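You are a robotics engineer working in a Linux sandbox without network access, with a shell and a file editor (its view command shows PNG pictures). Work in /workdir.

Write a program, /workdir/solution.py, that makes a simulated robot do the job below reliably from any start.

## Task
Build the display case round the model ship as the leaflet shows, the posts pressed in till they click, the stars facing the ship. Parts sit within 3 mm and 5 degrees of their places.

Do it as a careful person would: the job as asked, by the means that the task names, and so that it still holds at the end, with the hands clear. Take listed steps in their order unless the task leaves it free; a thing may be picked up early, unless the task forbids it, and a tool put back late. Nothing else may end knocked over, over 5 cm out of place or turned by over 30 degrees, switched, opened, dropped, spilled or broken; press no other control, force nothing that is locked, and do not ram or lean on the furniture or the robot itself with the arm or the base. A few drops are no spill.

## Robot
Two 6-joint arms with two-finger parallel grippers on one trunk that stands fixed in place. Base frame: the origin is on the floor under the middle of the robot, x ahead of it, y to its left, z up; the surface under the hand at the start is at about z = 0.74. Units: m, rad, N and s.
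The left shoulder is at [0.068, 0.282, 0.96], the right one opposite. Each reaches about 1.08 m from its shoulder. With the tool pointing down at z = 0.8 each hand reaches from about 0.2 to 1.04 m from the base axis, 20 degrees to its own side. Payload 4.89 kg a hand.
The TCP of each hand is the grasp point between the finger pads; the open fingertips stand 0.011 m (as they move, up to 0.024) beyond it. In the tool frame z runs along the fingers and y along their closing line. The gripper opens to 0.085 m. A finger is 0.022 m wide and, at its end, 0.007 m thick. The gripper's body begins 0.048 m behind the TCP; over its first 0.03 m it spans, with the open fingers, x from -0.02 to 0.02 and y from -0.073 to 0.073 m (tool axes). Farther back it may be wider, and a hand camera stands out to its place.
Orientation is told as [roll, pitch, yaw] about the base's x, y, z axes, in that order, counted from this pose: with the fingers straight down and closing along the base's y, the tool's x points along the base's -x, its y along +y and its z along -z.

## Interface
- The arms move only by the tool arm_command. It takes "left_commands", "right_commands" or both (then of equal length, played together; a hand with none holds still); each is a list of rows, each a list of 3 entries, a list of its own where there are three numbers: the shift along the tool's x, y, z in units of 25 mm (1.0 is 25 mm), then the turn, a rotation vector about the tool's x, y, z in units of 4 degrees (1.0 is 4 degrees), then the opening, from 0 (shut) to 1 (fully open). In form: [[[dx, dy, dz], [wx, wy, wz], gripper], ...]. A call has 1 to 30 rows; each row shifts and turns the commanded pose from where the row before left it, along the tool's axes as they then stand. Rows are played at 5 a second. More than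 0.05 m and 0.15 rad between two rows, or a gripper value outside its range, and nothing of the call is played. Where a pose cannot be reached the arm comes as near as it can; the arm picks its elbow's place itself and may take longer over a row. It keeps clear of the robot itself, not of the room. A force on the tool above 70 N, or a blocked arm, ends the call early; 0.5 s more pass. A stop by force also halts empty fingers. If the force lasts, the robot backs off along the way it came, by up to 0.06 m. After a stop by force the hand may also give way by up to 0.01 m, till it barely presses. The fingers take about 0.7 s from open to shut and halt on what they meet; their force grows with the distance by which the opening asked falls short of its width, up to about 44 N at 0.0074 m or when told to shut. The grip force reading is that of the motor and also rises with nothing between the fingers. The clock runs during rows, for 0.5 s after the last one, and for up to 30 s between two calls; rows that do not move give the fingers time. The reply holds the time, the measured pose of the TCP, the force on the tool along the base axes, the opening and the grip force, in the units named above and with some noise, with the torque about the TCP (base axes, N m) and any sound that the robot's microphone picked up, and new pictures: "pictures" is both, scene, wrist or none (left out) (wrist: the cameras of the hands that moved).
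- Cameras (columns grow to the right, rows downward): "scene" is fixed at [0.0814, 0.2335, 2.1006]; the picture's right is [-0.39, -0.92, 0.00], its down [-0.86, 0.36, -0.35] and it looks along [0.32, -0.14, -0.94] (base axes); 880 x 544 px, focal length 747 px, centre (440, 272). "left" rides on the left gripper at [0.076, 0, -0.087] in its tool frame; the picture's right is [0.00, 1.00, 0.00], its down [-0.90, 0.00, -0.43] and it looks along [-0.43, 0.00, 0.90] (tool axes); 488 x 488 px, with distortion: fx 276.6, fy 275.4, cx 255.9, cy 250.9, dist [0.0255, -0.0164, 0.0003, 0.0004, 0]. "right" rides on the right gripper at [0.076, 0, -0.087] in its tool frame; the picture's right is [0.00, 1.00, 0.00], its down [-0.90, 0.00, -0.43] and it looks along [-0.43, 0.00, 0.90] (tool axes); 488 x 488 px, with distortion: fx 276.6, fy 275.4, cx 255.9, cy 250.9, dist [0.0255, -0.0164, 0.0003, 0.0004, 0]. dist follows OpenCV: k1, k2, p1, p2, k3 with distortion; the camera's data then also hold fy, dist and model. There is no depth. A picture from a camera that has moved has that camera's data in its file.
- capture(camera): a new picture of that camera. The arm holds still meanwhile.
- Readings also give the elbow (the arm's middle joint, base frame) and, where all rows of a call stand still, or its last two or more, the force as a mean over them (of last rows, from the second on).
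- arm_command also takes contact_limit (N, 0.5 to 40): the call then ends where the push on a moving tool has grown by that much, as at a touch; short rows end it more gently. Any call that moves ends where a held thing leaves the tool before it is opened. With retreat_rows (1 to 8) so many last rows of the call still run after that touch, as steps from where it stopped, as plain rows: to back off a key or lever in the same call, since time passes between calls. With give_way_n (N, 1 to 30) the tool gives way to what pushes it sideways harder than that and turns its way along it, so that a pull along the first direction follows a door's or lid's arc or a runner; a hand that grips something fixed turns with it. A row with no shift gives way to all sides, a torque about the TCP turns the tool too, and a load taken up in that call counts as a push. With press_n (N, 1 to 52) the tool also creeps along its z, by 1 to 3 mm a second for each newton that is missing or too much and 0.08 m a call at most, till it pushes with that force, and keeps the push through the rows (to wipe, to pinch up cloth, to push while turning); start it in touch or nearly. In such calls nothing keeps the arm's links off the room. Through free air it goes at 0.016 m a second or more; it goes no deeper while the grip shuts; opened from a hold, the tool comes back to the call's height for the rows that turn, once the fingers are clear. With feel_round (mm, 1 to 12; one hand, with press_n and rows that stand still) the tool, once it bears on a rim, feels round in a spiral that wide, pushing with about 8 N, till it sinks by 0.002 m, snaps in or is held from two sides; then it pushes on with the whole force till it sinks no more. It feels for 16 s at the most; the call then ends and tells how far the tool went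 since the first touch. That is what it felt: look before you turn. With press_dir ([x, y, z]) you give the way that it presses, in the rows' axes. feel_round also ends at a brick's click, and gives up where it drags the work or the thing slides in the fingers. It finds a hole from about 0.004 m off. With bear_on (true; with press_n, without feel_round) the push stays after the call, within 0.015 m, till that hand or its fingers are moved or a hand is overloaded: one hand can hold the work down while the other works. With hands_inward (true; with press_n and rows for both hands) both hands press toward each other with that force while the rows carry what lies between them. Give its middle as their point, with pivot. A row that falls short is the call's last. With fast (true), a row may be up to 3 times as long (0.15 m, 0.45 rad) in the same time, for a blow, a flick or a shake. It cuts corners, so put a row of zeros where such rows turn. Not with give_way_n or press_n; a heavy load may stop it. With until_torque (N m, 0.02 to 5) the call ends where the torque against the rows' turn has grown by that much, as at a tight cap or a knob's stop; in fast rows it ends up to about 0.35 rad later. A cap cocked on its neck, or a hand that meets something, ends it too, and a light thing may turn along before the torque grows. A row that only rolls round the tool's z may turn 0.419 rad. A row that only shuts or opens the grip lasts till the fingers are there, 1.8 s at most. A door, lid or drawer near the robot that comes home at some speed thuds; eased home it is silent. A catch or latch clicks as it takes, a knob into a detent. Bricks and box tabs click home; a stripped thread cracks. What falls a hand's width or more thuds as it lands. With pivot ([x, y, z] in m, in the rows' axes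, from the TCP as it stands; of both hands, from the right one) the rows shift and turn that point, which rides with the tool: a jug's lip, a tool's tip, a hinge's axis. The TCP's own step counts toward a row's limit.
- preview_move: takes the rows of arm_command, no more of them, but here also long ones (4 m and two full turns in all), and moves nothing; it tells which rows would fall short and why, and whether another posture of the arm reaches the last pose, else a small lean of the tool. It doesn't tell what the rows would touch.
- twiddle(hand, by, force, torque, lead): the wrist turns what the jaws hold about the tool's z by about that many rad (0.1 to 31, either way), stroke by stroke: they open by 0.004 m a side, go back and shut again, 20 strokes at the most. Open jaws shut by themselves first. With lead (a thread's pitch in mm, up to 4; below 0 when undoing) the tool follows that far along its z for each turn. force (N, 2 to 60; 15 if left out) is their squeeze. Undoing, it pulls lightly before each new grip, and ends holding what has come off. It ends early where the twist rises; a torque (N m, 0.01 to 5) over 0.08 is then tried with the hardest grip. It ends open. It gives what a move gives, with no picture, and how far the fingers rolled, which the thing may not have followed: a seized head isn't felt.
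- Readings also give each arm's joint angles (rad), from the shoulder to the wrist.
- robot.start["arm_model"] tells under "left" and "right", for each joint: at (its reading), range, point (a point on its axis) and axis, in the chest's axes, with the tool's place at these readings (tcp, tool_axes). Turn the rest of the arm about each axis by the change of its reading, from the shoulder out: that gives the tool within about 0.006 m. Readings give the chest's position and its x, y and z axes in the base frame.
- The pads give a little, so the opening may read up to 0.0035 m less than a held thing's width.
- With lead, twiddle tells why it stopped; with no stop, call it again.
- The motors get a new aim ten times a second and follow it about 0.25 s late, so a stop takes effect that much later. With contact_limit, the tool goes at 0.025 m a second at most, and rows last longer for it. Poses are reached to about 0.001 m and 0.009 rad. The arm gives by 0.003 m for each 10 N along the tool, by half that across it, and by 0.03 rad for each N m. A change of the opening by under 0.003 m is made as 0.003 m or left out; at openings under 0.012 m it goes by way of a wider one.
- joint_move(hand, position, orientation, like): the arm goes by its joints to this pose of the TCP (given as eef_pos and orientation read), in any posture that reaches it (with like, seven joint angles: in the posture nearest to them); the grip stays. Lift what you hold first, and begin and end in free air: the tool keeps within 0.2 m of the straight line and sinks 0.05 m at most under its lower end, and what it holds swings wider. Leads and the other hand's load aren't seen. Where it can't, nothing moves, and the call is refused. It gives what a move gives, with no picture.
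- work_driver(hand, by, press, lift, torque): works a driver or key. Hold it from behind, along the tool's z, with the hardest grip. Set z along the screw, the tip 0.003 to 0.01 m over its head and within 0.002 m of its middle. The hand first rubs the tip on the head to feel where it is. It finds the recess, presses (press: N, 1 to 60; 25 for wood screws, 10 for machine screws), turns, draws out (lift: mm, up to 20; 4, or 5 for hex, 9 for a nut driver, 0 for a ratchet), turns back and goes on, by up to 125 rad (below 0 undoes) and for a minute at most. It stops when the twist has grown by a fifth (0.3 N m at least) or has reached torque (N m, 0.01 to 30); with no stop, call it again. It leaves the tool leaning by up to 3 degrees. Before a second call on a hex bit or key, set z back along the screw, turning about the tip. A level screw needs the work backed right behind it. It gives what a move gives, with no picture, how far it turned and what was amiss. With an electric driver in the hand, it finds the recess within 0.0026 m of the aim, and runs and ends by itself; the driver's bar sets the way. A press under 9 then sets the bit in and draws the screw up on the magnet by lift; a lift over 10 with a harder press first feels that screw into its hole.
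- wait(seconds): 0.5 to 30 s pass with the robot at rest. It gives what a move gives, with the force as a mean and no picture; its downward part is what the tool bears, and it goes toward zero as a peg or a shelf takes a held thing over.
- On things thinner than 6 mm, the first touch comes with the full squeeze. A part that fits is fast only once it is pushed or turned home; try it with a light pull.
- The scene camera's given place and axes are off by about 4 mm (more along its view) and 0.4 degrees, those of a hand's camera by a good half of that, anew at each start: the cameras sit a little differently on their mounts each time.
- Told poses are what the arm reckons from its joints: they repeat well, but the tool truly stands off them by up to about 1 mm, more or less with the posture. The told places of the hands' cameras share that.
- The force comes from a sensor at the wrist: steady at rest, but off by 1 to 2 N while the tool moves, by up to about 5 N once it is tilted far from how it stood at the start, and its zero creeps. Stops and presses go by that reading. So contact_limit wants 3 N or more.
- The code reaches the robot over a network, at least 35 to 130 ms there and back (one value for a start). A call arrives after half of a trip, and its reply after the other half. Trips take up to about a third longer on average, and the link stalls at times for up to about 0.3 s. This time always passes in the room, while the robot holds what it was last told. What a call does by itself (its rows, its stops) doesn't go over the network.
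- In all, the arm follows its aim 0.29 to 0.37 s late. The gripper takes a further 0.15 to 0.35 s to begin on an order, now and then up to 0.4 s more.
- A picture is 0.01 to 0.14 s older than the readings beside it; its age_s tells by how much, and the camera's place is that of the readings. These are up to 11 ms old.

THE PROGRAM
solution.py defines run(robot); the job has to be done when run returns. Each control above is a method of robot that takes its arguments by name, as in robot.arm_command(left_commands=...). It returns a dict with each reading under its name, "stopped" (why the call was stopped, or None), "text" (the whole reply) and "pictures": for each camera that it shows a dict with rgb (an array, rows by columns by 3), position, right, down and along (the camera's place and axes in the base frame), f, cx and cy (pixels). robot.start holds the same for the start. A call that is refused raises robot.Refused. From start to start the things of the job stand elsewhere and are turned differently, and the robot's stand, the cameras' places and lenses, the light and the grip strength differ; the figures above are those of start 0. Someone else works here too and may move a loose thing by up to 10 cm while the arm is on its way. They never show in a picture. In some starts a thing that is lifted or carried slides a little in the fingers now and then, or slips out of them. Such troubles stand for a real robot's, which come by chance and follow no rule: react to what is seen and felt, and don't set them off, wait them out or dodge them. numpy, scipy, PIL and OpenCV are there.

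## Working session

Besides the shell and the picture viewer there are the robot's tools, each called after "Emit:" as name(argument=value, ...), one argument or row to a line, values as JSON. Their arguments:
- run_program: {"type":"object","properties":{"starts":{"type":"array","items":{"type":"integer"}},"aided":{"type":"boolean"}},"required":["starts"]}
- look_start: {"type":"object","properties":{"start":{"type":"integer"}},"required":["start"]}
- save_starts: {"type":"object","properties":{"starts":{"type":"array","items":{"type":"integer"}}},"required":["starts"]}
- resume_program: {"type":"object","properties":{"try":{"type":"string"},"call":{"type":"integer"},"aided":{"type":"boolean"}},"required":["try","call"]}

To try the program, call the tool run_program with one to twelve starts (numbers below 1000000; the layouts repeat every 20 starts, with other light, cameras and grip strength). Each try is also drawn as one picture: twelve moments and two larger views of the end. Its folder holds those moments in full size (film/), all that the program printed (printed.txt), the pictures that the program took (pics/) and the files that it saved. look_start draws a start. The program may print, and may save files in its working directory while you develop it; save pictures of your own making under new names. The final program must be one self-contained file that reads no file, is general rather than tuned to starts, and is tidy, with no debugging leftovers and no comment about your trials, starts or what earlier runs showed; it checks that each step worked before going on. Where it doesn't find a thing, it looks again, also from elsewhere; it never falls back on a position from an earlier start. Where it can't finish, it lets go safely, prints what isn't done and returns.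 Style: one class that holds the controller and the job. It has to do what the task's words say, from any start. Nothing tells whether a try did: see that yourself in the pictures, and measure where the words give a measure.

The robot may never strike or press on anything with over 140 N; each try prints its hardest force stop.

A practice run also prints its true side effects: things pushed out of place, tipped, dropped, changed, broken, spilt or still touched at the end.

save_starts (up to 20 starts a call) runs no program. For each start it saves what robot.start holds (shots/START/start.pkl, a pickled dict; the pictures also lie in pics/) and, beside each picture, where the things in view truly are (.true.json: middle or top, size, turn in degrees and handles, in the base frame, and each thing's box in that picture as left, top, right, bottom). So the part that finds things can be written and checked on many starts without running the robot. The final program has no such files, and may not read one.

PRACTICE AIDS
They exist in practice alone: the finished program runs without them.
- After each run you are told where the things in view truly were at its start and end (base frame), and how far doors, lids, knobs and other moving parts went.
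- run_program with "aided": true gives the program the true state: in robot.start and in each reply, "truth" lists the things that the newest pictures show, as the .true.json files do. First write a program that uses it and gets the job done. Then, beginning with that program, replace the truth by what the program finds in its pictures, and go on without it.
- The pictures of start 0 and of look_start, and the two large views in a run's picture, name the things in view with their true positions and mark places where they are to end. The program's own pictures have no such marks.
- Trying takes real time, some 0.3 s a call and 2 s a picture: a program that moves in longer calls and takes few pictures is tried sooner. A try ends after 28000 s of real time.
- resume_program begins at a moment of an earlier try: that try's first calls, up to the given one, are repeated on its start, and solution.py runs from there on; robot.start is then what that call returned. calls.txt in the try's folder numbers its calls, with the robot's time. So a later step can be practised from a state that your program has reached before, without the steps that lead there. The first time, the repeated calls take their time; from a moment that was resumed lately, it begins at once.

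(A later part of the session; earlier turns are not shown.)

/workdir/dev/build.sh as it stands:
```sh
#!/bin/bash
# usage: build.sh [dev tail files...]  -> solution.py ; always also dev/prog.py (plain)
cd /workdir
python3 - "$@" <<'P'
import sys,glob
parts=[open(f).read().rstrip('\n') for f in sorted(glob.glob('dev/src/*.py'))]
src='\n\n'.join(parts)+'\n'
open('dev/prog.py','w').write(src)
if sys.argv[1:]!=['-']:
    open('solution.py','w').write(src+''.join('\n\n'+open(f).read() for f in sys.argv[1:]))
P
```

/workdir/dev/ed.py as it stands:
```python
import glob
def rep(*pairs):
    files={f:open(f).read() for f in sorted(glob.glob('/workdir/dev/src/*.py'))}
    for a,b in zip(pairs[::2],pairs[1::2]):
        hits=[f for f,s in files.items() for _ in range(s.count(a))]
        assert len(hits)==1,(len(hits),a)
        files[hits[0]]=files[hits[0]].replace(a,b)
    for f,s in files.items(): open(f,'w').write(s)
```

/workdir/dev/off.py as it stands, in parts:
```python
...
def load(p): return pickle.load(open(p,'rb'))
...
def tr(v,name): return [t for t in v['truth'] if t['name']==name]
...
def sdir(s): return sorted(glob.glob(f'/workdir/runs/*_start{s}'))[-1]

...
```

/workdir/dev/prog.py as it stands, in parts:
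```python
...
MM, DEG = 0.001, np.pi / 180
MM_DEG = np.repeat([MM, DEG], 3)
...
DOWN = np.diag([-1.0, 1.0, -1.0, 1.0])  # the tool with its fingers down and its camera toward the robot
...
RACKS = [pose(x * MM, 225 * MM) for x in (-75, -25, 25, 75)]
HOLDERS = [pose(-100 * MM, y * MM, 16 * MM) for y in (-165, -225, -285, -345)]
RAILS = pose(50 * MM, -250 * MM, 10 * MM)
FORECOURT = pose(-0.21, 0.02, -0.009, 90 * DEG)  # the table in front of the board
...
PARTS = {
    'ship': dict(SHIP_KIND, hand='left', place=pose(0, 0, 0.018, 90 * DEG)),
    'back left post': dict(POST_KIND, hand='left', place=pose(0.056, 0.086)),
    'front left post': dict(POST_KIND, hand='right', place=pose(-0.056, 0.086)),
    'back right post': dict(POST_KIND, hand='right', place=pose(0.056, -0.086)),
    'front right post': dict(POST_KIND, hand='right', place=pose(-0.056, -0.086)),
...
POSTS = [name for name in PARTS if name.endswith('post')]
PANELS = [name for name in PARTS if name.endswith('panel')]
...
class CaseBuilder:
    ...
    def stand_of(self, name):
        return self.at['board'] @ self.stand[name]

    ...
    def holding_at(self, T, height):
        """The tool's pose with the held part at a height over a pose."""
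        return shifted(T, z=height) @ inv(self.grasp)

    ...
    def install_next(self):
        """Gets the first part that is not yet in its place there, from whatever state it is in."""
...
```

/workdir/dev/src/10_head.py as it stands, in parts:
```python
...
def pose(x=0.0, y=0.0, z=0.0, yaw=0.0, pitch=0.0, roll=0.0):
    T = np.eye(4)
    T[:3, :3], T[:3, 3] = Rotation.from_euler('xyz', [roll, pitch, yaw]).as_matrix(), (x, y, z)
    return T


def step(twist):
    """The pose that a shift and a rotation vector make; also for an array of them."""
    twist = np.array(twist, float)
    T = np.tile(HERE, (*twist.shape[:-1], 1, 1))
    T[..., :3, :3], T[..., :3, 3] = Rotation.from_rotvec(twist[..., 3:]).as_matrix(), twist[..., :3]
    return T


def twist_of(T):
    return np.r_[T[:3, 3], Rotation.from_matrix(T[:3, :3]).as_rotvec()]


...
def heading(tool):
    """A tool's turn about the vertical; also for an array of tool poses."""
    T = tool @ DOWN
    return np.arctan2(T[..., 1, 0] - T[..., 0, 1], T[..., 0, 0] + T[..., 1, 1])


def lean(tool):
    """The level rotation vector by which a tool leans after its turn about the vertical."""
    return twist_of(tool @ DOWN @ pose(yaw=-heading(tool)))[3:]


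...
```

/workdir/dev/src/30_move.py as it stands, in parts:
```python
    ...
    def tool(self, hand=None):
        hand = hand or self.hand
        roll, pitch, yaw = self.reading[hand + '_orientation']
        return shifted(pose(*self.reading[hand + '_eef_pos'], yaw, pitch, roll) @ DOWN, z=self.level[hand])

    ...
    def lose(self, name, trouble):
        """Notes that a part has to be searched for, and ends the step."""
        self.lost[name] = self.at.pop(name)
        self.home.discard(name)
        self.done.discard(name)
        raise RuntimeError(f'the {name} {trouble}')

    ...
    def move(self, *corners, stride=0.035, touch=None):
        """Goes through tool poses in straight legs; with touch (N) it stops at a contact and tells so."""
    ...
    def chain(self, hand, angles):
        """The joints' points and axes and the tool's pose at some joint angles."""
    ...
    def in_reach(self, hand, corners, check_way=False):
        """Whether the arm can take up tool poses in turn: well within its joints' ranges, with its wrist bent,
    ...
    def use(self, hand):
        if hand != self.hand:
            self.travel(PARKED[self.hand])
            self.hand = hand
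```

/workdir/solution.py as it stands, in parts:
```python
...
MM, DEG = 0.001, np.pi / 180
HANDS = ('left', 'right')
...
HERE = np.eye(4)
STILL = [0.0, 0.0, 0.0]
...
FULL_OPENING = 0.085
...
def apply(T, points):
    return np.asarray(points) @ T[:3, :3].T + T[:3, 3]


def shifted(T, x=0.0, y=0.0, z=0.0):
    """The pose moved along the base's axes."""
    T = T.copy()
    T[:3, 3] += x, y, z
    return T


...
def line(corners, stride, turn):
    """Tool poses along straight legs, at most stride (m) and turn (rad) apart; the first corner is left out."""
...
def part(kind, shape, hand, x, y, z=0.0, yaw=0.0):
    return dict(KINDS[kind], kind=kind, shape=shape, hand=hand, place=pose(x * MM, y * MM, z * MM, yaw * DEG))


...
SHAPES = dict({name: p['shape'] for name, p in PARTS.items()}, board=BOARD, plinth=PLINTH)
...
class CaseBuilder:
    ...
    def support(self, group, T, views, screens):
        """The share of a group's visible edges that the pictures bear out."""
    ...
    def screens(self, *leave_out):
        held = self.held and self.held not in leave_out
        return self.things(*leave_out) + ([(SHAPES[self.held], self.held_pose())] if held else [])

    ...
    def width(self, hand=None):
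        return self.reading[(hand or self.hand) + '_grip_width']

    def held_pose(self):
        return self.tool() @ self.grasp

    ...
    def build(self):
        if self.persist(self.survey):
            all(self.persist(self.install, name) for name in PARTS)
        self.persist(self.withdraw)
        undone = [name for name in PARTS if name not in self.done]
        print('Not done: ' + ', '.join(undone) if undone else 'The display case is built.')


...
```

```bash
cd /workdir/dev; cat > mock.py <<'EOF'
# kinematic stand-in for planning tests
from off import *
class Mock:
    class Refused(Exception): pass
    def __init__(s,k):
        s.start=load(f'/workdir/shots/{k}/start.pkl'); s.r=dict(s.start); s.c=None; s.worst=0; s.rows=0; s.path=[]
    def arm_command(s,**kw):
        c=s.c; h='left' if 'left_commands' in kw else 'right'; T=c.tool(h); q=np.array(s.r[h+'_joint angles'],float); r=dict(s.r)
        for d,w,g in kw[h+'_commands']:
            assert norm(d)*0.025<0.05 and norm(w)*4*DEG<0.15
            T=T@step(np.r_[np.array(d)*0.025,np.array(w)*4*DEG]); s.rows+=1
            for _ in range(10):
                P,A,t=c.chain(h,q); m=np.r_[(T-t)[:3,3],twist_of(T@inv(t))[3:]]
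                if norm(m)<1e-4: break
                J=np.r_[np.cross(A,t[:3,3]-P).T,A.T]; q+=np.clip(J.T@np.linalg.solve(J@J.T+1e-4*np.eye(6),m),-.3,.3)
            s.worst=max(s.worst,norm(m)); s.path.append(T[:3,3])
        r[h+'_eef_pos']=T[:3,3]; r[h+'_orientation']=Rotation.from_matrix((T@DOWN)[:3,:3]).as_euler('xyz'); r[h+'_joint angles']=q
        r[h+'_grip_width']=max(g*0.085,s.width) ; r['stopped']=None; r['heard']=['snap'] if 'press_n' in kw else None; s.r=r; return r
class Blind(CaseBuilder):
    notes=()
    def look(s,camera=None): return None
    def locate(s,name,views,loose): s.robot.width=PARTS[name]['width']
    def follow_plinth(s,v,n): pass
    def orient_stars(s,T,v): return T
    def fit_thing(s,name,guess,*a): return guess,0
    def lower_into(s,T): s.move(s.holding_at(T,0)); s.notes+=(f"put {s.hand[0]} {np.round(lean(s.tool())[:2]/DEG).astype(int)} {heading(s.tool())/DEG:.0f}",); return True
    def fetch(s,name): super().fetch(name); s.notes+=(f"take {s.hand[0]} {np.round(lean(s.tool())[:2]/DEG).astype(int)} {heading(s.tool())/DEG:.0f}",)
    def press(s,*a,**k): s.clicked=True
def scene(k,ship=None):
    m=Mock(k); m.width=0; c=Blind(m); m.c=c; v=load(sdir(20+k)+'/v003.pkl'); P=tr(v,'black plinth')[0]['centre']; B=pose(P[0]+.005,0,.749)
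    c.use('right'); c.use('left'); c.stand=dict(zip(['ship',*POSTS,'cover',*PANELS],[FORECOURT,*HOLDERS,RAILS,*[RACKS[j] for j in (3,1,0,2)]]))
    c.at.update(board=B,plinth=pose(P[0],0,.773)); c.at.update({n:c.stand_of(n) for n in PARTS})
    t=tr(v,'model ship')[0]; c.at['ship']=pose(*t['centre'],np.radians(t['yaw']+180))@pose(0.0085,0,-0.015) if ship is None else ship
    return m,c
if __name__=='__main__':
  import time
  for k in range(int(sys.argv[1]),20,2):
    m,c=scene(k); t0=time.time(); o=c.at['ship']; e=''
    try:
        for n in (PARTS if k<3 else ['ship']): c.install_next()
    except RuntimeError as x: e=str(x)
    print(k,np.round(o[:2,3],3),c.notes,e,len(c.done),'rows',m.rows,'ik %.4f'%m.worst,'%.1fs'%(time.time()-t0),flush=True)
EOF
export OMP_NUM_THREADS=1 OPENBLAS_NUM_THREADS=1; python3 mock.py 0 > m0.txt 2>&1 & python3 mock.py 1 > m1.txt 2>&1; wait; cat m0.txt m1.txt
```

```text
0 [0.514 0.368] ('take l [0 0] 3', 'put l [0 0] 90', 'take l [0 0] 0', 'put l [0 0] 0', 'take r [0 0] 0', 'put r [0 0] 0', 'take r [0 0] 0', 'put r [0 0] 0', 'take r [0 0] 0', 'put r [0 0] 0', 'take l [0 0] -90', 'put l [0 0] -90', 'take l [0 0] -90', 'put l [0 0] 0', 'take l [0 0] -90', 'put l [0 0] 0', 'take l [0 0] -90', 'put l [0 0] -90', 'take r [0 0] 0', 'put r [0 0] 0')  10 rows 835 ik 0.0001 5.0s
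2 [0.521 0.019] ('take l [0 0] -21', 'put l [0 0] 90', 'take l [0 0] -0', 'put l [0 0] -0', 'take r [0 0] -0', 'put r [0 0] -0', 'take r [0 0] -0', 'put r [0 0] -0', 'take r [0 0] -0', 'put r [0 0] -0', 'take l [0 0] -90', 'put l [0 0] -90', 'take l [0 0] -90', 'put l [0 0] 0', 'take l [0 0] -90', 'put l [0 0] 0', 'take l [0 0] -90', 'put l [0 0] -90', 'take r [0 0] -0', 'put r [0 0] -0')  10 rows 844 ik 0.0001 5.1s
4 [0.826 0.412] ('take l [0 0] -78', 'put l [0 0] 90')  1 rows 130 ik 0.0001 1.3s
6 [0.636 0.307] ('take l [0 0] -28', 'put l [0 0] 90')  1 rows 122 ik 0.0000 0.9s
8 [0.68  0.422] ('take l [0 0] 69', 'put l [0 0] -90')  1 rows 130 ik 0.0000 0.8s
10 [0.718 0.362] ('take l [0 0] -19', 'put l [0 0] 90')  1 rows 119 ik 0.0001 0.8s
12 [0.962 0.467] ('take l [12 -1] -4', 'put l [0 0] -90')  1 rows 136 ik 0.0001 9.4s
14 [0.448 0.233] ('take l [0 0] -61', 'put l [0 0] 90')  1 rows 124 ik 0.0001 0.6s
16 [0.753 0.396] ('take l [0 0] 9', 'put l [0 0] 90')  1 rows 121 ik 0.0001 0.9s
18 [0.728 0.384] ('take l [0 0] -20', 'put l [0 0] -90')  1 rows 118 ik 0.0001 0.7s
1 [0.662 0.339] ('take l [0 0] -98', 'put l [0 0] 90', 'take l [0 0] -0', 'put l [0 0] -0', 'take r [0 0] -0', 'put r [0 0] -0', 'take r [0 0] -0', 'put r [0 0] -0', 'take r [0 0] -0', 'put r [0 0] -0', 'take l [0 0] -90') no clear way 5 rows 484 ik 0.0001 4.9s
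3 [0.639 0.436] ('take l [0 0] -24', 'put l [0 0] 90')  1 rows 118 ik 0.0001 0.8s
5 [0.891 0.457] ('take l [ 7 -4] 56', 'put l [-8  0] -90')  1 rows 132 ik 0.0001 1.3s
7 [0.628 0.098] ('take l [0 0] 46', 'put l [0 0] 90')  1 rows 100 ik 0.0001 0.4s
9 [0.69  0.381] ('take l [0 0] -13', 'put l [0 0] -90')  1 rows 118 ik 0.0000 1.1s
11 [0.764 0.501] ('take l [15  6] -67', 'put l [16  0] -90')  1 rows 129 ik 0.0001 1.9s
13 [0.685 0.358] ('take l [0 0] 61', 'put l [0 0] 90')  1 rows 119 ik 0.0000 0.8s
15 [0.664 0.436] ('take l [0 0] -77', 'put l [0 0] -90')  1 rows 125 ik 0.0001 0.9s
17 [0.603 0.455] ('take l [  1 -16] 5', 'put l [16  0] 90')  1 rows 119 ik 0.0001 1.0s
19 [0.688 0.439] ('take l [6 5] -48', 'put l [8 0] -90')  1 rows 121 ik 0.0001 0.9s
```

```bash
cd /workdir/dev; python3 - <<'P'
from mock import *
for k in range(20):
    st=load(f'/workdir/shots/{k}/start.pkl'); print(k,st['chest position'],st['chest axes'][0],end='; ')
m,c=scene(1)
print()
for hand,x,y,yaw in (('left',.829,0,-90),('left',.773,-.086,0),('left',.829,.086,0),('right',.829,-.086,0),('right',.717,.086,0),('right',.829,0,-90),('right',.773,0,0)):
    print(hand,x,y,max([round(z,3) for z in np.arange(.9,1.1,.003) if c.in_reach(hand,[pose(x,y,z,yaw*DEG)@DOWN])],default=None))
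P
```

```text
0 [-0.0, -0.0001, 0.96] [1.0, -0.0002, 0.0]; 1 [-0.0001, 0.0001, 0.9601] [1.0, -0.0002, 0.0]; 2 [0.0001, 0.0002, 0.9601] [1.0, -0.0002, 0.0]; 3 [-0.0001, 0.0, 0.96] [1.0, -0.0002, 0.0]; 4 [0.0001, 0.0001, 0.9598] [1.0, -0.0002, 0.0]; 5 [0.0001, -0.0, 0.96] [1.0, -0.0002, 0.0]; 6 [-0.0, 0.0, 0.9599] [1.0, -0.0002, 0.0]; 7 [-0.0, -0.0002, 0.96] [1.0, -0.0002, 0.0]; 8 [-0.0001, -0.0001, 0.96] [1.0, -0.0002, 0.0]; 9 [-0.0001, 0.0001, 0.9601] [1.0, -0.0002, 0.0]; 10 [-0.0, -0.0001, 0.9601] [1.0, -0.0002, 0.0]; 11 [0.0, 0.0, 0.9601] [1.0, -0.0002, 0.0]; 12 [-0.0001, 0.0001, 0.96] [1.0, -0.0002, 0.0]; 13 [-0.0, 0.0002, 0.9601] [1.0, -0.0002, 0.0]; 14 [0.0001, 0.0, 0.9601] [1.0, -0.0002, 0.0]; 15 [0.0001, -0.0001, 0.9599] [1.0, -0.0002, 0.0]; 16 [-0.0, 0.0001, 0.96] [1.0, -0.0002, 0.0]; 17 [0.0, 0.0002, 0.96] [1.0, 0.0, 0.0]; 18 [-0.0001, 0.0001, 0.96] [1.0, -0.0002, 0.0]; 19 [0.0001, 0.0, 0.9599] [1.0, -0.0002, 0.0]; 
left 0.829 0 0.996
left 0.773 -0.086 1.002
left 0.829 0.086 1.086
right 0.829 -0.086 1.086
right 0.717 0.086 1.098
right 0.829 0 0.996
right 0.773 0 1.098
```

```bash
cd /workdir/dev; python3 - <<'P'
from ed import rep
rep("slide=None, play=0.037","slide=None, play=0.032",
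"""    def serves(self, hand, name, tool, backs):
        \"\"\"Whether a hand can take up a pose on a part, and the poses back from it, with its fingers open.\"\"\"
""","""    @staticmethod
    def hover(name):
        \"\"\"How far over its place a part hangs free, even if it has slid down in the fingers.\"\"\"
        return PARTS[name]['depth'] + PARTS[name]['play'] + 0.006

    def serves(self, hand, name, tool, backs):
        \"\"\"Whether a hand can take up a pose on a part, and the poses over it and back from it.\"\"\"
""","shifted(tool, z=0.04), *tools[2:]]","shifted(tool, z=self.hover(name)), *tools[2:]]",
"self.holding_at(T, part['depth'] + part['play'] + 0.005))","self.holding_at(T, self.hover(name)))")
P
./build.sh -
cat > w_log.py <<'EOF'
import pickle, time, traceback
TN = {'ship': 'model ship', 'post': 'corner post', 'cover': 'clear cover'}
def kind(name): return name.split()[-1]
def tname(name): return TN.get(kind(name)) or {'starry panel': name, 'front panel': 'long clear panel'}.get(name, 'short clear panel')
def F(a): return '[' + ' '.join(f'{x:.1f}' for x in np.ravel(a)) + ']'
def TW(T): return F(twist_of(T) / MM_DEG)
class Tap:
    def __init__(s, robot): s.robot = robot; s.owner = None; s.calls = 0
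    def __getattr__(s, k):
        f = getattr(s.robot, k)
        if k in ('start', 'Refused'): return f
        def g(**kw):
            r = f(**kw); s.calls += 1
            if s.owner: s.owner.note(r)
            return r
        return g
class Dev(CaseBuilder):
    rel = None; tobj = None; LOG = None
    def __init__(s, robot):
        s.n = 0; s.truth = {}
        super().__init__(robot); s.note(robot.start)
    def note(s, r):
        for t in r.get('truth', []): t['seen'] = s.n
        new = r.get('truth', [])
        for n in {t['name'] for t in new}:
            L = s.truth.setdefault(n, []); mx = {'corner post': 4, 'short clear panel': 2}.get(n, 1); N = [t for t in new if t['name'] == n]
            for t in N:
                if len(L) < mx and all(norm(np.subtract(o['centre'], t['centre'])) > 0.02 for o in L): L.append(dict(t))
            free, used = set(range(len(L))), set()
            for d, i, j in sorted((norm(np.subtract(o['centre'], t['centre'])), i, j) for i, o in enumerate(L) for j, t in enumerate(N)):
                if i in free and j not in used: free.remove(i); used.add(j); L[i].update(N[j])
    def view_of(s, camera, picture):
        v = super().view_of(camera, picture); s.n += 1; v['n'] = s.n
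        d = {k: x for k, x in v.items() if k not in ('rgb', 'screens', 'green', 'red', 'blue', 'warm')}
        d.update(rgb=picture['rgb'], mount=dict(s.mount), at=dict(s.at), held=s.held, grasp=s.grasp, hand=s.hand, width=s.width(camera) if camera in HANDS else 0,
                 truth=[dict(t) for L in s.truth.values() for t in L], t=s.reading['t'], lost=dict(s.lost), home=set(s.home), done=set(s.done), stand=dict(s.stand), level=dict(s.level),
                 calls=s.robot.calls, aim=dict(s.aim), opening=dict(s.opening), reading={k: x for k, x in s.reading.items() if k not in ('pictures', 'truth', 'text', 'arm_model')}, tries=s.tries)
        pickle.dump(d, open(f'v{s.n:03d}.pkl', 'wb')); return v
    def say(s, *a):
        if s.LOG is None: s.LOG = open('log.txt', 'w')
        print(f"{s.reading['t']:6.1f} c{s.robot.calls} v{s.n}", *a, file=s.LOG, flush=True)
    def centre(s, name, T):
        sh = SHAPES[name]; return apply(shifted(T, z=-s.level[s.hand]), (sh['low'] + sh['high']) / 2)
    def true_of(s, name, T):
        L = s.truth.get(tname(name)); c = s.centre(name, T)
        return min(L, key=lambda t: norm(c - t['centre'])) if L else None
    def err(s, name, T):
        t = s.true_of(name, T)
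        if not t: return ''
        per = {'ship': 360, 'post': 90}.get(kind(name), 180); y = np.arctan2(T[1, 0], T[0, 0]) / DEG - t['yaw'] - (180 if name == 'ship' else 90)
        return f"err {F((s.centre(name, T) - t['centre']) / MM)} yaw {(y + per / 2) % per - per / 2:.1f} tilt {np.arccos(np.clip(T[2, 2], -1, 1)) / DEG:.1f}/{t['tilt']}"
    def q(s, name, T, views): return 'q %.2f' % s.support([(SHAPES[name], HERE)], T, views, s.screens(name))
    def att(s): return f'{s.hand} lean {F(lean(s.tool())[:2] / DEG)} yaw {heading(s.tool()) / DEG:.0f}'
    def fit(s, group, guess, views, spread, *a, **k):
        T, q = super().fit(group, guess, views, spread, *a, **k); s.lastq = q; return T, q
    def command(s, rows, **o):
        try: return super().command(rows, **o)
        finally:
            r = s.reading
            if r.get('heard') or (r['stopped'] and 'as was asked' not in r['stopped']): s.say('  heard', r.get('heard'), r['stopped'], 'tcp', F(s.tool()[:3, 3] / MM))
            if s.held and s.truth:
                if s.tobj is None: s.tobj = s.true_of(s.held, s.held_pose()); s.rel = None
                t = s.tobj; rel = apply(inv(shifted(s.tool(), z=-s.level[s.hand])), t['centre']) / MM
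                if t['seen'] == s.n:
                    if s.rel is not None and np.abs(rel - s.rel).max() > 2.2: s.say('  **SLIDE', s.held, F(rel - s.rel), 'z', F(s.tool()[2, 3] / MM), o); s.rel = rel
                    if s.rel is None: s.rel = rel
            else: s.tobj = None
    def calibrate(s, hand):
        M = s.mount[hand]; v = super().calibrate(hand); s.say('calibrated', hand, 'q %.2f' % s.lastq, 'level', F(s.level[hand] / MM), 'plinth', F((s.at['plinth'][:3, 3] - [0, 0, s.level[hand]]) / MM), 'mount', TW(inv(M) @ s.mount[hand])); return v
    def survey(s):
        super().survey(); s.say('panels', [(round(s.stand[n][0, 3] / MM), TW(inv(s.stand_of(n)) @ s.at[n])) for n in PANELS])
    def locate(s, name, views, *a):
        G = s.at[name]
        try: super().locate(name, views, *a)
        finally:
            T = s.at.get(name, G); s.say('locate', name, s.q(name, T, views[-1:]), 'moved', TW(inv(G) @ T), s.err(name, T))
    def fetch(s, name):
        s.say('== fetch', name); super().fetch(name); s.say('fetched', name, 'w', F(s.width() / MM), 'F', s.reading[s.hand + '_gripper_force'], s.att(), 'hold', F(inv(s.grasp)[:3, 3] / MM), s.err(name, s.held_pose()))
    def follow_plinth(s, view, pivot):
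        G = s.at['plinth']
        try: super().follow_plinth(view, pivot)
        finally: s.say('plinth q %.2f' % s.lastq, 'moved', TW(inv(pivot) @ s.at['plinth'] @ inv(G) @ pivot))
    def hover_over(s, T):
        G = s.grasp; view = super().hover_over(T)
        s.say('in hand', s.q(s.held, s.held_pose(), [view]), s.att(), 'slid', TW(inv(G) @ s.grasp), s.err(s.held, s.held_pose())); return view
    def lower_into(s, T):
        ok = super().lower_into(T); s.say('lowered', ok, TW(inv(T) @ s.held_pose()), 'F', s.reading[s.hand + '_wrist_force']); return ok
    def find_again(s, name):
        if name in PARTS and s.truth: s.say('LOST', name, [(t['centre'], t['yaw'], t['tilt']) for t in s.truth[tname(name)]])
        super().find_again(name)
        if name in PARTS: s.say('FOUND', name, s.q(name, s.at[name], s.sightings[name]), len(s.sightings[name]), 'views, on board', TW(inv(s.at['board']) @ s.at[name]), s.err(name, s.at[name]))
    def press(s, force, *a, **k):
        super().press(force, *a, **k); s.say('press', force, k or '', F(s.tool()[:3, 3] / MM), s.reading[s.hand + '_wrist_force'], s.clicked)
    def let_go(s, T):
        s.say('let go', TW(inv(T) @ s.held_pose())); super().let_go(T)
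    def persist(s, action):
        def act():
            try: action()
            except (RuntimeError, s.robot.Refused) as e: s.say('!!', e); raise
        return super().persist(act)
EOF
cat > w_run.py <<'EOF'
def run(robot):
    tap = Tap(robot); c = Dev(tap); tap.owner = c; c.build()
EOF
cat > w_drop.py <<'EOF'
import zlib
class Drop(Dev):
    """lets chosen parts fall at a random moment of the carry"""
    plan = {}; left = None; last = None
    def fetch(s, name):
        s.left = None; super().fetch(name); s.left = s.plan.pop(name, None)
    def move(s, *corners, **k):
        if s.held and s.left is not None and norm((corners[-1] @ s.grasp - s.at['plinth'])[:2, 3]) < 0.15:
            poses = [s.aim[s.hand]] + line([s.aim[s.hand], *corners], 0.035, 0.12)
            n = int(round(s.left * (len(poses) - 1))); poses = poses[:n + 3]
            steps = [twist_of(inv(a) @ b) for a, b in zip(poses, poses[1:])] + [np.zeros(6)] * (n + 5 - len(poses))
            rows = [[(t[:3] / 0.025).tolist(), (t[3:] / (4 * DEG)).tolist(), 0.0 if i < n - 1 else (PARTS[s.held]['width'] + 0.005) / FULL_OPENING] for i, t in enumerate(steps)]
            for i in range(0, len(rows), 30): s.reading = s.robot.arm_command(**{s.hand + '_commands': rows[i:i + 30]})
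            s.aim[s.hand] = poses[-1]; name = s.held; s.at[name] = s.held_pose(); s.held = None; s.say('DROP', name, 'share %.2f' % s.left, 'at', F(apply(inv(s.at['board']), apply(poses[min(n, len(poses) - 1)] @ s.grasp, STILL)) / MM)); s.left = None
            s.opening[s.hand] = 0.04; s.lose(name, 'was dropped (forced)')
        return super().move(*corners, **k)
    def undone(s):
        u = super().undone()
        return u if s.last is None or s.last in u or s.held else []
def run(robot):
    tap = Tap(robot); c = Drop(tap); tap.owner = c
    rng = np.random.default_rng(zlib.crc32(robot.start['pictures']['scene']['rgb'].tobytes()))
    c.plan, c.last = make_plan(rng); c.build()
EOF
cat > w_planB.py <<'EOF'
def make_plan(rng):
    plan = {n: rng.uniform(0.15, 1.0) for n in rng.permutation(POSTS)[:3]}
    if rng.random() < 0.5: plan['ship'] = rng.uniform(0.6, 1.0)
    return plan, POSTS[-1]
EOF
cat > w_planA.py <<'EOF'
def make_plan(rng):
    return {n: rng.uniform(0.15, 1.0) for n in PANELS[rng.integers(0, 3):] + ['cover']}, None
EOF
export OMP_NUM_THREADS=1 OPENBLAS_NUM_THREADS=1; python3 mock.py 1 2>&1 | head -1; ./build.sh dev/w_log.py dev/w_run.py; python3 -c "import ast;ast.parse(open('/workdir/solution.py').read())"
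```

```text
1 [0.662 0.339] ('take l [0 0] -98', 'put l [0 0] 90', 'take l [0 0] -0', 'put l [0 0] -0', 'take r [0 0] -0', 'put r [0 0] -0', 'take r [0 0] -0', 'put r [0 0] -0', 'take r [0 0] -0', 'put r [0 0] -0', 'take l [0 0] -90', 'put l [0 0] -90', 'take l [0 0] -90', 'put l [0 0] 0', 'take l [0 0] -90', 'put l [0 0] 0', 'take l [0 0] -90', 'put l [0 0] -90', 'take r [0 0] -0', 'put r [0 0] -0')  10 rows 871 ik 0.0001 4.7s
```

Emit:
run_program(
  starts=[1,62,65,102],
  aided=true,
)

```text
start 1: the program ran to its end; ended at 669 s after 343 calls; force stops 0; side effects: none; picture: runs/015_start1/film.png
truly, at the start (base frame, m): model ship middle [0.663, 0.347, 0.764], turned 82.0 degrees; short clear panel middle [0.703, 0.225, 0.794], turned -90.0 degrees; short clear panel middle [0.753, 0.225, 0.794], turned -90.0 degrees; long clear panel middle [0.803, 0.225, 0.794], turned -90.0 degrees; starry panel middle [0.853, 0.225, 0.794], turned -90.0 degrees; clear cover middle [0.828, -0.25, 0.772], turned -90.0 degrees; corner post middle [0.678, -0.165, 0.808], turned -90.0 degrees; corner post middle [0.678, -0.225, 0.808], turned -90.0 degrees; corner post middle [0.678, -0.285, 0.808], turned -90.0 degrees; corner post middle [0.678, -0.345, 0.808], turned -90.0 degrees; black plinth middle [0.773, 0.0, 0.774], turned -90.0 degrees; project board middle [0.778, 0.0, 0.756], turned -90.0 degrees
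truly, at the end (base frame, m): model ship middle [0.773, -0.007, 0.806], turned -90.0 degrees; short clear panel middle [0.773, 0.087, 0.818], turned 0.0 degrees; short clear panel middle [0.773, -0.085, 0.818], turned -180.0 degrees; long clear panel middle [0.717, 0.001, 0.818], turned -90.0 degrees; starry panel middle [0.829, 0.001, 0.818], turned -90.0 degrees; clear cover middle [0.773, 0.001, 0.877], turned -90.0 degrees; corner post middle [0.829, 0.087, 0.817], turned -90.0 degrees; corner post middle [0.717, 0.087, 0.817], turned -90.0 degrees; corner post middle [0.83, -0.085, 0.817], turned -90.0 degrees; corner post middle [0.718, -0.085, 0.817], turned -89.0 degrees
217 s: the ship is not in its place
278 s: the ship is not in its place
The display case is built.

start 62: the program ran to its end; ended at 921 s after 422 calls; force stops 0; side effects: none; picture: runs/015_start62/film.png
truly, at the start (base frame, m): model ship middle [0.513, 0.022, 0.755], turned 159.0 degrees; short clear panel middle [0.653, 0.225, 0.794], turned -90.0 degrees; short clear panel middle [0.703, 0.225, 0.794], turned -90.0 degrees; long clear panel middle [0.753, 0.225, 0.794], turned -90.0 degrees; starry panel middle [0.803, 0.225, 0.794], turned -90.0 degrees; clear cover middle [0.778, -0.25, 0.772], turned -90.0 degrees; corner post middle [0.628, -0.165, 0.808], turned -90.0 degrees; corner post middle [0.628, -0.225, 0.808], turned -90.0 degrees; corner post middle [0.628, -0.285, 0.808], turned -90.0 degrees; corner post middle [0.628, -0.345, 0.808], turned -90.0 degrees; black plinth middle [0.723, 0.0, 0.774], turned -90.0 degrees; project board middle [0.728, 0.0, 0.756], turned -90.0 degrees
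truly, at the end (base frame, m): model ship middle [0.722, -0.011, 0.806], turned -90.0 degrees; short clear panel middle [0.722, 0.083, 0.818], turned -180.0 degrees; short clear panel middle [0.723, -0.089, 0.818], turned 0.0 degrees; long clear panel middle [0.666, -0.003, 0.818], turned 91.0 degrees; starry panel middle [0.778, -0.003, 0.818], turned -90.0 degrees; clear cover middle [0.722, -0.003, 0.877], turned -90.0 degrees; corner post middle [0.777, 0.083, 0.817], turned -90.0 degrees; corner post middle [0.665, 0.083, 0.817], turned -90.0 degrees; corner post middle [0.778, -0.089, 0.817], turned -89.0 degrees; corner post middle [0.666, -0.089, 0.817], turned -180.0 degrees
350 s: the front right post slipped out of the fingers
671 s: the front panel did not go in
689 s: the front panel did not go in
714 s: the front panel did not go in
751 s: the front panel was set down for a new grip
840 s: the front panel did not go in
The display case is built.

start 65: the program ran to its end; ended at 702 s after 359 calls; force stops 0; side effects: none; picture: runs/015_start65/film.png
truly, at the start (base frame, m): model ship middle [0.896, 0.464, 0.755], turned 56.0 degrees; short clear panel middle [0.653, 0.225, 0.794], turned -90.0 degrees; short clear panel middle [0.703, 0.225, 0.794], turned -90.0 degrees; long clear panel middle [0.753, 0.225, 0.794], turned -90.0 degrees; starry panel middle [0.803, 0.225, 0.794], turned -90.0 degrees; clear cover middle [0.778, -0.25, 0.772], turned -90.0 degrees; corner post middle [0.628, -0.165, 0.808], turned -90.0 degrees; corner post middle [0.628, -0.225, 0.808], turned -90.0 degrees; corner post middle [0.628, -0.285, 0.808], turned -90.0 degrees; corner post middle [0.628, -0.345, 0.808], turned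 -90.0 degrees; black plinth middle [0.723, 0.0, 0.774], turned -90.0 degrees; project board middle [0.728, 0.0, 0.756], turned -90.0 degrees; leaflet middle [0.983, 0.0, 0.873], turned -90.0 degrees
truly, at the end (base frame, m): model ship middle [0.722, -0.008, 0.806], turned -90.0 degrees; short clear panel middle [0.721, -0.085, 0.818], turned 0.0 degrees; short clear panel middle [0.722, 0.086, 0.818], turned 180.0 degrees; long clear panel middle [0.666, 0.001, 0.818], turned 90.0 degrees; starry panel middle [0.778, 0.0, 0.818], turned -90.0 degrees; clear cover middle [0.722, 0.0, 0.877], turned -90.0 degrees; corner post middle [0.778, 0.086, 0.817], turned -89.0 degrees; corner post middle [0.666, 0.086, 0.817], turned -91.0 degrees; corner post middle [0.778, -0.086, 0.817], turned -91.0 degrees; corner post middle [0.666, -0.086, 0.817], turned -90.0 degrees
102 s: the ship slipped out of the fingers
187 s: the ship did not go in
The display case is built.

start 102: the program ran to its end; ended at 685 s after 355 calls; force stops 0; side effects: none; picture: runs/015_start102/film.png
truly, at the start (base frame, m): model ship middle [0.513, 0.022, 0.755], turned 159.0 degrees; short clear panel middle [0.653, 0.225, 0.794], turned -90.0 degrees; short clear panel middle [0.703, 0.225, 0.794], turned -90.0 degrees; long clear panel middle [0.753, 0.225, 0.794], turned -90.0 degrees; starry panel middle [0.803, 0.225, 0.794], turned -90.0 degrees; clear cover middle [0.778, -0.25, 0.772], turned -90.0 degrees; corner post middle [0.628, -0.165, 0.808], turned -90.0 degrees; corner post middle [0.628, -0.225, 0.808], turned -90.0 degrees; corner post middle [0.628, -0.285, 0.808], turned -90.0 degrees; corner post middle [0.628, -0.345, 0.808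], turned -90.0 degrees; black plinth middle [0.723, 0.0, 0.774], turned -90.0 degrees; project board middle [0.728, 0.0, 0.756], turned -90.0 degrees
truly, at the end (base frame, m): model ship middle [0.723, -0.008, 0.806], turned -90.0 degrees; short clear panel middle [0.722, -0.085, 0.818], turned 0.0 degrees; short clear panel middle [0.724, 0.086, 0.818], turned 0.0 degrees; long clear panel middle [0.667, 0.001, 0.818], turned 90.0 degrees; starry panel middle [0.779, 0.0, 0.818], turned -91.0 degrees; clear cover middle [0.723, 0.001, 0.877], turned -91.0 degrees; corner post middle [0.78, 0.086, 0.817], turned -90.0 degrees; corner post middle [0.668, 0.087, 0.817], turned -91.0 degrees; corner post middle [0.779, -0.086, 0.817], turned -91.0 degrees; corner post middle [0.667, -0.085, 0.817], turned -91.0 degrees
98 s: the ship slipped out of the fingers
The display case is built.
```

```bash
cd /workdir/runs; echo ---1; grep -v press 015_start1/log.txt | sed -n 1,48p | cut -c1-170; echo ---62; grep -v press 015_start62/log.txt | sed -n '/fetch front right post/,/fetch starry/p;/fetch front panel/,/fetch cover/p' | cut -c1-190
```

```text
---1
  33.3 c17 v8 calibrated right q 0.97 level [0.6] plinth [773.2 -0.9 772.5] mount [-2.9 -0.2 0.2 -0.1 0.1 0.1]
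  64.7 c30 v13 calibrated left q 0.98 level [0.1] plinth [773.1 0.1 773.0] mount [0.3 1.2 1.9 0.0 -0.2 -0.1]
  74.0 c34 v15 panels [(75, '[0.0 0.0 0.0 0.0 0.0 -0.0]'), (-25, '[0.0 0.0 0.0 0.0 0.0 -0.0]'), (-75, '[0.0 0.0 0.0 0.0 0.0 -0.0]'), (25, '[0.0 0.0 0.0 0.0 0.0 -0.0]')]
  74.0 c34 v15 == fetch ship
  83.9 c37 v16 locate ship q 0.89 moved [0.9 0.0 1.1 0.4 0.1 4.0] err [-0.1 -0.7 0.5] yaw 0.0 tilt 0.4/0
  92.2 c39 v17 locate ship q 0.89 moved [-0.5 0.0 -1.3 -0.3 0.2 0.1] err [0.0 -0.2 -0.8] yaw 0.2 tilt 0.3/0
 102.8 c46 v17 fetched ship w [15.5] F 44.1 left lean [0.2 -0.1] yaw -98 hold [0.3 -0.0 38.4] err [-0.4 -0.1 -1.5] yaw 0.0 tilt 0.3/0
 114.6 c50 v18 in hand q 0.92 left lean [0.1 0.0] yaw 90 slid [-0.4 0.1 0.8 -0.3 -0.0 0.0] err [-0.5 -0.4 -0.4] yaw 0.0 tilt 0.3/0
 114.6 c50 v18 plinth q 0.96 moved [0.2 0.3 0.0 0.0 0.0 0.0]
 121.6 c55 v18 lowered True [0.2 0.1 0.6 -0.4 -0.1 -0.1] F [0.4, -0.2, 1.1]
 123.1 c56 v18 let go [0.1 0.1 0.5 -0.3 0.0 -0.1]
 134.1 c62 v19 plinth q 0.97 moved [0.1 -0.2 0.0 0.0 0.0 -0.2]
 134.1 c62 v19 locate ship q 0.87 moved [0.5 0.4 0.7 0.8 0.0 0.1] err [-0.3 0.3 0.1] yaw 0.1 tilt 0.8/0
 134.1 c62 v19 == fetch back left post
 139.5 c65 v20 locate back left post q 0.86 moved [-0.2 0.5 0.0 -0.0 -0.0 -0.1] err [0.1 0.1 1.0] yaw 0.0 tilt 0.0/0
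 149.7 c72 v20 fetched back left post w [16.0] F 43.5 left lean [-0.0 0.5] yaw 0 hold [-0.2 0.0 81.9] err [0.0 0.0 0.6] yaw 0.2 tilt 0.1/0
 154.9 c74 v21 in hand q 0.82 left lean [-0.0 0.7] yaw 0 slid [-0.0 0.1 0.4 0.0 0.1 -0.0] err [0.0 0.3 0.9] yaw 0.2 tilt 0.3/0
 154.9 c74 v21 plinth q 0.97 moved [-0.2 0.3 0.0 0.0 0.0 0.1]
 159.5 c76 v21 lowered True [-0.0 -0.5 1.5 0.0 0.3 0.2] F [-1.2, -0.2, 0.6]
 163.9 c79 v21   heard snap None tcp [828.6 85.9 854.7]
 163.9 c79 v21 let go [-0.1 -0.3 0.1 0.0 0.1 0.1]
 172.4 c85 v22 plinth q 0.96 moved [-0.3 -0.2 0.0 0.0 0.0 -0.0]
 172.4 c85 v22 locate back left post q 0.91 moved [-0.0 -0.0 0.0 0.0 0.0 -0.0] err [-0.5 0.1 0.0] yaw -0.0 tilt 0.0/0
 172.4 c85 v22 locate ship q 0.89 moved [0.4 0.2 0.6 0.6 0.1 -0.1] err [-0.6 0.2 0.0] yaw -0.1 tilt 0.6/0
 172.4 c85 v22 == fetch front left post
 183.7 c89 v23 locate front left post q 0.78 moved [0.4 -0.3 0.4 0.2 -0.5 0.4] err [0.4 -0.8 0.9] yaw 0.5 tilt 0.5/0
 192.8 c95 v23 fetched front left post w [16.0] F 44.1 right lean [0.2 -0.4] yaw 0 hold [0.2 0.0 80.6] err [0.5 -0.5 0.6] yaw 0.3 tilt 0.5/0
 197.2 c97 v24 in hand q 0.78 right lean [-0.3 -0.1] yaw -0 slid [-0.2 -0.2 -0.6 0.0 0.2 0.0] err [0.9 -0.9 -0.1] yaw -0.3 tilt 0.3/0
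 197.2 c97 v24 plinth q 0.96 moved [0.8 -0.8 0.0 0.0 0.0 -0.0]
 203.9 c101 v24 lowered True [0.4 -0.3 1.2 -0.3 -0.0 -0.3] F [-0.3, -0.1, 0.7]
 208.3 c104 v24   heard snap None tcp [718.3 86.3 854.3]
 208.3 c104 v24 let go [1.3 0.7 0.0 -0.1 -0.2 -0.4]
 216.9 c110 v25 plinth q 0.91 moved [0.1 0.7 0.0 0.0 0.0 0.1]
 216.9 c110 v25 locate front left post q 0.75 moved [-0.3 0.2 0.1 -0.1 0.1 -0.0] err [-0.0 -0.9 -0.4] yaw 0.0 tilt 0.1/0
 216.9 c110 v25 locate ship q 0.76 moved [0.2 1.2 3.1 0.9 -0.3 -0.2] err [-0.8 -1.2 1.9] yaw -0.2 tilt 0.9/0
 216.9 c110 v25 !! the ship is not in its place
 216.9 c110 v25 LOST ship [([0.773, -0.007, 0.806], -90.0, 0)]
 260.4 c132 v35 FOUND ship q 0.74 4 views, on board [-4.8 0.2 42.1 -0.0 0.4 89.8] err [0.3 -1.2 -1.0] yaw -0.1 tilt 0.4/0
 277.6 c141 v36 plinth q 0.86 moved [0.2 -0.1 -0.0 0.0 0.0 -0.1]
 277.6 c141 v36 locate ship q 0.79 moved [0.2 0.8 3.1 0.7 -0.4 -0.2] err [-0.2 -1.3 2.0] yaw -0.2 tilt 0.9/0
 277.6 c141 v36 !! the ship is not in its place
 277.6 c141 v36 LOST ship [([0.773, -0.007, 0.806], -90.0, 0)]
 321.1 c163 v46 FOUND ship q 0.75 4 views, on board [-4.6 0.4 41.9 -0.1 0.4 89.9] err [0.6 -1.0 -1.2] yaw -0.0 tilt 0.4/0
 338.5 c172 v47 plinth q 0.87 moved [0.0 0.0 0.0 0.0 0.0 -0.1]
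 338.5 c172 v47 locate ship q 0.84 moved [0.4 0.0 1.5 0.2 -0.3 -0.2] err [0.5 -1.1 0.3] yaw -0.3 tilt 0.3/0
 338.5 c172 v47 == fetch back right post
 344.6 c175 v48 locate back right post q 0.79 moved [-0.3 -1.4 0.3 -0.5 -0.1 -0.7] err [0.2 -1.3 0.8] yaw -0.7 tilt 0.5/0
 355.0 c182 v48 fetched back right post w [16.0] F 44.1 right lean [-0.6 0.1] yaw -1 hold [0.0 0.0 81.5] err [0.4 -0.5 -0.1] yaw -0.5 tilt 0.6/0
---62
 327.4 c168 v34 == fetch front right post
 334.5 c171 v35 locate front right post q 0.84 moved [1.3 0.9 -0.6 0.5 -0.1 0.6] err [0.1 0.3 0.3] yaw 0.4 tilt 0.5/0
 347.1 c179 v35 fetched front right post w [16.0] F 33.7 right lean [0.6 0.0] yaw 0 hold [-0.0 -0.0 81.5] err [0.1 0.4 0.1] yaw 0.1 tilt 0.6/0
 350.0 c180 v35   heard None stopped in row 10 (right hand): the held thing left the tool; the commanded pose is now the measured one tcp [662.6 -98.4 904.2]
 350.0 c180 v35 !! the front right post slipped out of the fingers
 350.0 c180 v35 LOST front right post [([0.78, 0.086, 0.817], -91.0, 0), ([0.668, 0.087, 0.817], -91.0, 0), ([0.778, -0.086, 0.817], -90.0, 0), ([0.651, -0.131, 0.771], -91.0, 71)]
 406.1 c203 v45 FOUND front right post q 0.92 4 views, on board [-76.3 -171.5 8.5 -71.6 -1.4 0.1] err [-0.3 0.9 0.3] yaw 1.6 tilt 71.7/71
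 406.1 c203 v45 == fetch front right post
 412.5 c206 v46 locate front right post q 0.88 moved [-0.1 0.0 -0.0 0.0 0.0 -0.1] err [-0.4 0.9 0.3] yaw -1.8 tilt 71.7/71
 421.7 c211 v46 fetched front right post w [16.0] F 34.0 right lean [-41.6 -1.1] yaw 90 hold [-10.1 -0.0 78.6] err [-0.8 0.9 0.1] yaw 0.1 tilt 71.7/71
 429.4 c213 v47 in hand q 0.87 right lean [-0.5 -30.1] yaw -1 slid [-0.0 -0.1 -0.5 -0.0 0.0 0.0] err [-0.2 -0.2 0.9] yaw 0.3 tilt 0.1/0
 429.4 c213 v47 plinth q 0.94 moved [0.7 -0.1 0.0 0.0 0.0 0.3]
 437.9 c218 v47 lowered True [0.1 0.4 1.5 -0.1 -0.1 -0.2] F [-0.4, 0.7, -0.3]
 439.5 c219 v47 let go [0.0 0.3 1.3 -0.2 -0.2 -0.2]
 457.9 c230 v47   heard snap None tcp [665.8 -84.3 888.3]
 464.9 c234 v48 plinth q 0.89 moved [0.5 0.2 0.0 0.0 0.0 -0.0]
 464.9 c234 v48 locate front right post q 0.85 moved [0.1 -0.2 0.7 -0.3 -0.1 -0.1] err [0.3 -0.3 0.6] yaw 0.4 tilt 0.4/0
 464.9 c234 v48 locate ship q 0.83 moved [0.0 0.2 1.8 0.5 -0.0 -0.2] err [-0.2 -0.2 1.1] yaw 0.3 tilt 0.5/0
 464.9 c234 v48 == fetch starry panel
 637.4 c311 v57 == fetch front panel
 645.3 c314 v58 locate front panel q 0.72 moved [0.6 -0.6 -0.0 -0.0 0.3 -0.0] err [0.5 -0.2 -0.3] yaw -0.3 tilt 0.3/0
 654.6 c319 v58 fetched front panel w [2.8] F 28.7 left lean [-0.4 -0.1] yaw 89 hold [0.0 -0.1 74.8] err [0.4 -0.3 17.6] yaw 0.4 tilt 0.1/0
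 659.6 c321 v59 in hand q 0.70 left lean [-0.7 0.0] yaw 89 slid [0.0 -0.0 0.0 0.0 -0.0 0.0] err [0.1 -1.0 17.3] yaw -0.1 tilt 0.3/0
 659.6 c321 v59 plinth q 0.87 moved [-0.7 0.4 0.0 0.0 0.0 -0.0]
 662.0 c322 v59   **SLIDE front panel [0.5 -0.3 6.6] z [953.2] {'contact_limit': 6}
 669.1 c326 v59 lowered False [0.4 0.5 67.9 -0.2 -0.2 -0.0] F [-0.5, 0.5, -4.8]
 671.0 c327 v59 !! the front panel did not go in
 674.0 c329 v60 in hand q 0.71 left lean [-0.8 -0.2] yaw 89 slid [0.0 -0.0 0.0 0.0 -0.0 0.0] err [0.3 -0.5 24.1] yaw -0.0 tilt 0.5/2
 674.0 c329 v60 plinth q 0.88 moved [-0.7 1.6 -0.0 0.0 0.0 0.1]
 687.5 c331 v60   heard None stopped in row 2 (left hand): it sank and bears again, or is held from two sides; the commanded pose is now the measured one tcp [668.9 8.6 946.4]
 687.5 c331 v60 lowered False [-0.7 3.2 99.7 9.2 0.4 2.0] F [0.4, 0.5, 0.0]
 689.3 c332 v60 !! the front panel did not go in
 692.4 c334 v61 in hand q 0.68 left lean [-0.5 -0.2] yaw 89 slid [0.0 -0.0 0.0 0.0 -0.0 0.0] err [0.1 0.7 23.7] yaw 0.3 tilt 0.2/3
 692.4 c334 v61 plinth q 0.90 moved [0.6 1.4 0.0 0.0 0.0 0.6]
 711.8 c336 v61 lowered False [-1.8 -3.4 106.0 -2.3 0.4 -0.6] F [1.3, 0.6, 5.3]
 713.6 c337 v61 !! the front panel did not go in
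 716.6 c338 v61   **SLIDE front panel [0.3 0.4 3.9] z [957.8] {}
 717.8 c339 v62 in hand q 0.61 left lean [-1.1 0.3] yaw 90 slid [0.0 -0.0 0.0 0.0 -0.0 0.0] err [0.3 -3.7 26.7] yaw 0.3 tilt 0.7/3
 746.1 c344 v62 lowered False [-0.7 2.9 26.2 3.7 -0.1 0.9] F [-2.8, 3.4, 6.7]
 746.1 c344 v62 let go [-0.7 2.9 26.2 3.7 -0.1 0.9]
 751.0 c347 v62 !! the front panel was set down for a new grip
 751.0 c347 v62 LOST front panel [([0.753, 0.225, 0.794], -90.0, 0)]
 808.8 c370 v72 FOUND front panel q 0.80 4 views, on board [24.6 225.9 -0.4 -0.0 0.1 -180.0] err [0.9 0.1 -0.7] yaw -0.2 tilt 0.1/0
 808.8 c370 v72 == fetch front panel
 813.7 c373 v73 locate front panel q 0.68 moved [0.0 -0.0 -0.0 -0.0 -0.0 -0.0] err [0.9 0.1 -0.7] yaw -0.2 tilt 0.1/0
 825.2 c380 v73 fetched front panel w [3.2] F 28.9 left lean [0.2 0.1] yaw 89 hold [0.0 -0.1 75.6] err [-0.2 0.1 -0.8] yaw 0.2 tilt 0.1/0
 830.3 c382 v74 in hand q 0.67 left lean [0.2 -0.3] yaw 89 slid [0.0 0.0 0.0 0.0 -0.0 0.0] err [0.4 0.4 -1.4] yaw -0.0 tilt 0.3/0
 830.3 c382 v74 plinth q 0.87 moved [2.2 1.8 0.0 0.0 0.0 0.3]
 838.5 c387 v74 lowered False [-0.4 -0.6 90.1 -0.3 0.3 -1.2] F [0.0, 0.3, 1.2]
 840.4 c388 v74 !! the front panel did not go in
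 848.6 c390 v75 in hand q 0.59 left lean [-0.3 -0.1] yaw -89 slid [0.0 0.0 0.0 0.0 -0.0 0.0] err [-0.4 -0.1 -0.8] yaw -0.2 tilt 0.2/0
 848.6 c390 v75 plinth q 0.88 moved [-0.2 0.1 -0.0 0.0 0.0 -0.0]
 860.0 c393 v75 lowered True [0.0 -0.2 -0.5 -0.0 -0.1 0.6] F [0.7, 0.5, 1.1]
 861.6 c394 v75 let go [0.0 -0.3 -0.5 -0.0 -0.1 0.6]
 873.5 c400 v76 plinth q 0.90 moved [0.1 -0.1 0.0 0.0 0.0 0.1]
 873.5 c400 v76 locate front panel q 0.81 moved [-0.1 0.0 -0.1 -0.0 0.0 0.2] err [-0.1 -0.6 -0.4] yaw -0.6 tilt 0.0/0
 873.5 c400 v76 locate ship q 0.86 moved [0.1 -0.1 0.3 0.5 0.2 -0.1] err [0.2 -0.5 -0.6] yaw 0.1 tilt 0.5/0
 873.5 c400 v76 == fetch cover
```

```bash
cd /workdir/dev; python3 - <<'P'
from ed import rep
rep("play=0.015, depth=0.009, slack=0.003","play=0.015, depth=0.009, slack=0.005",
"if self.tries > 1 and (self.held_pose()","if self.tries > 1 and self.held not in PANELS and (self.held_pose()",
"3 * np.abs(heading(tools))","3 * np.abs(heading(tools) + 0.1)",
"it grows with their lean and their turn.","it grows with their lean and their turn, to the left a little more.")
P
./build.sh dev/w_log.py dev/w_drop.py dev/w_planB.py
```

```text
(no output)
```

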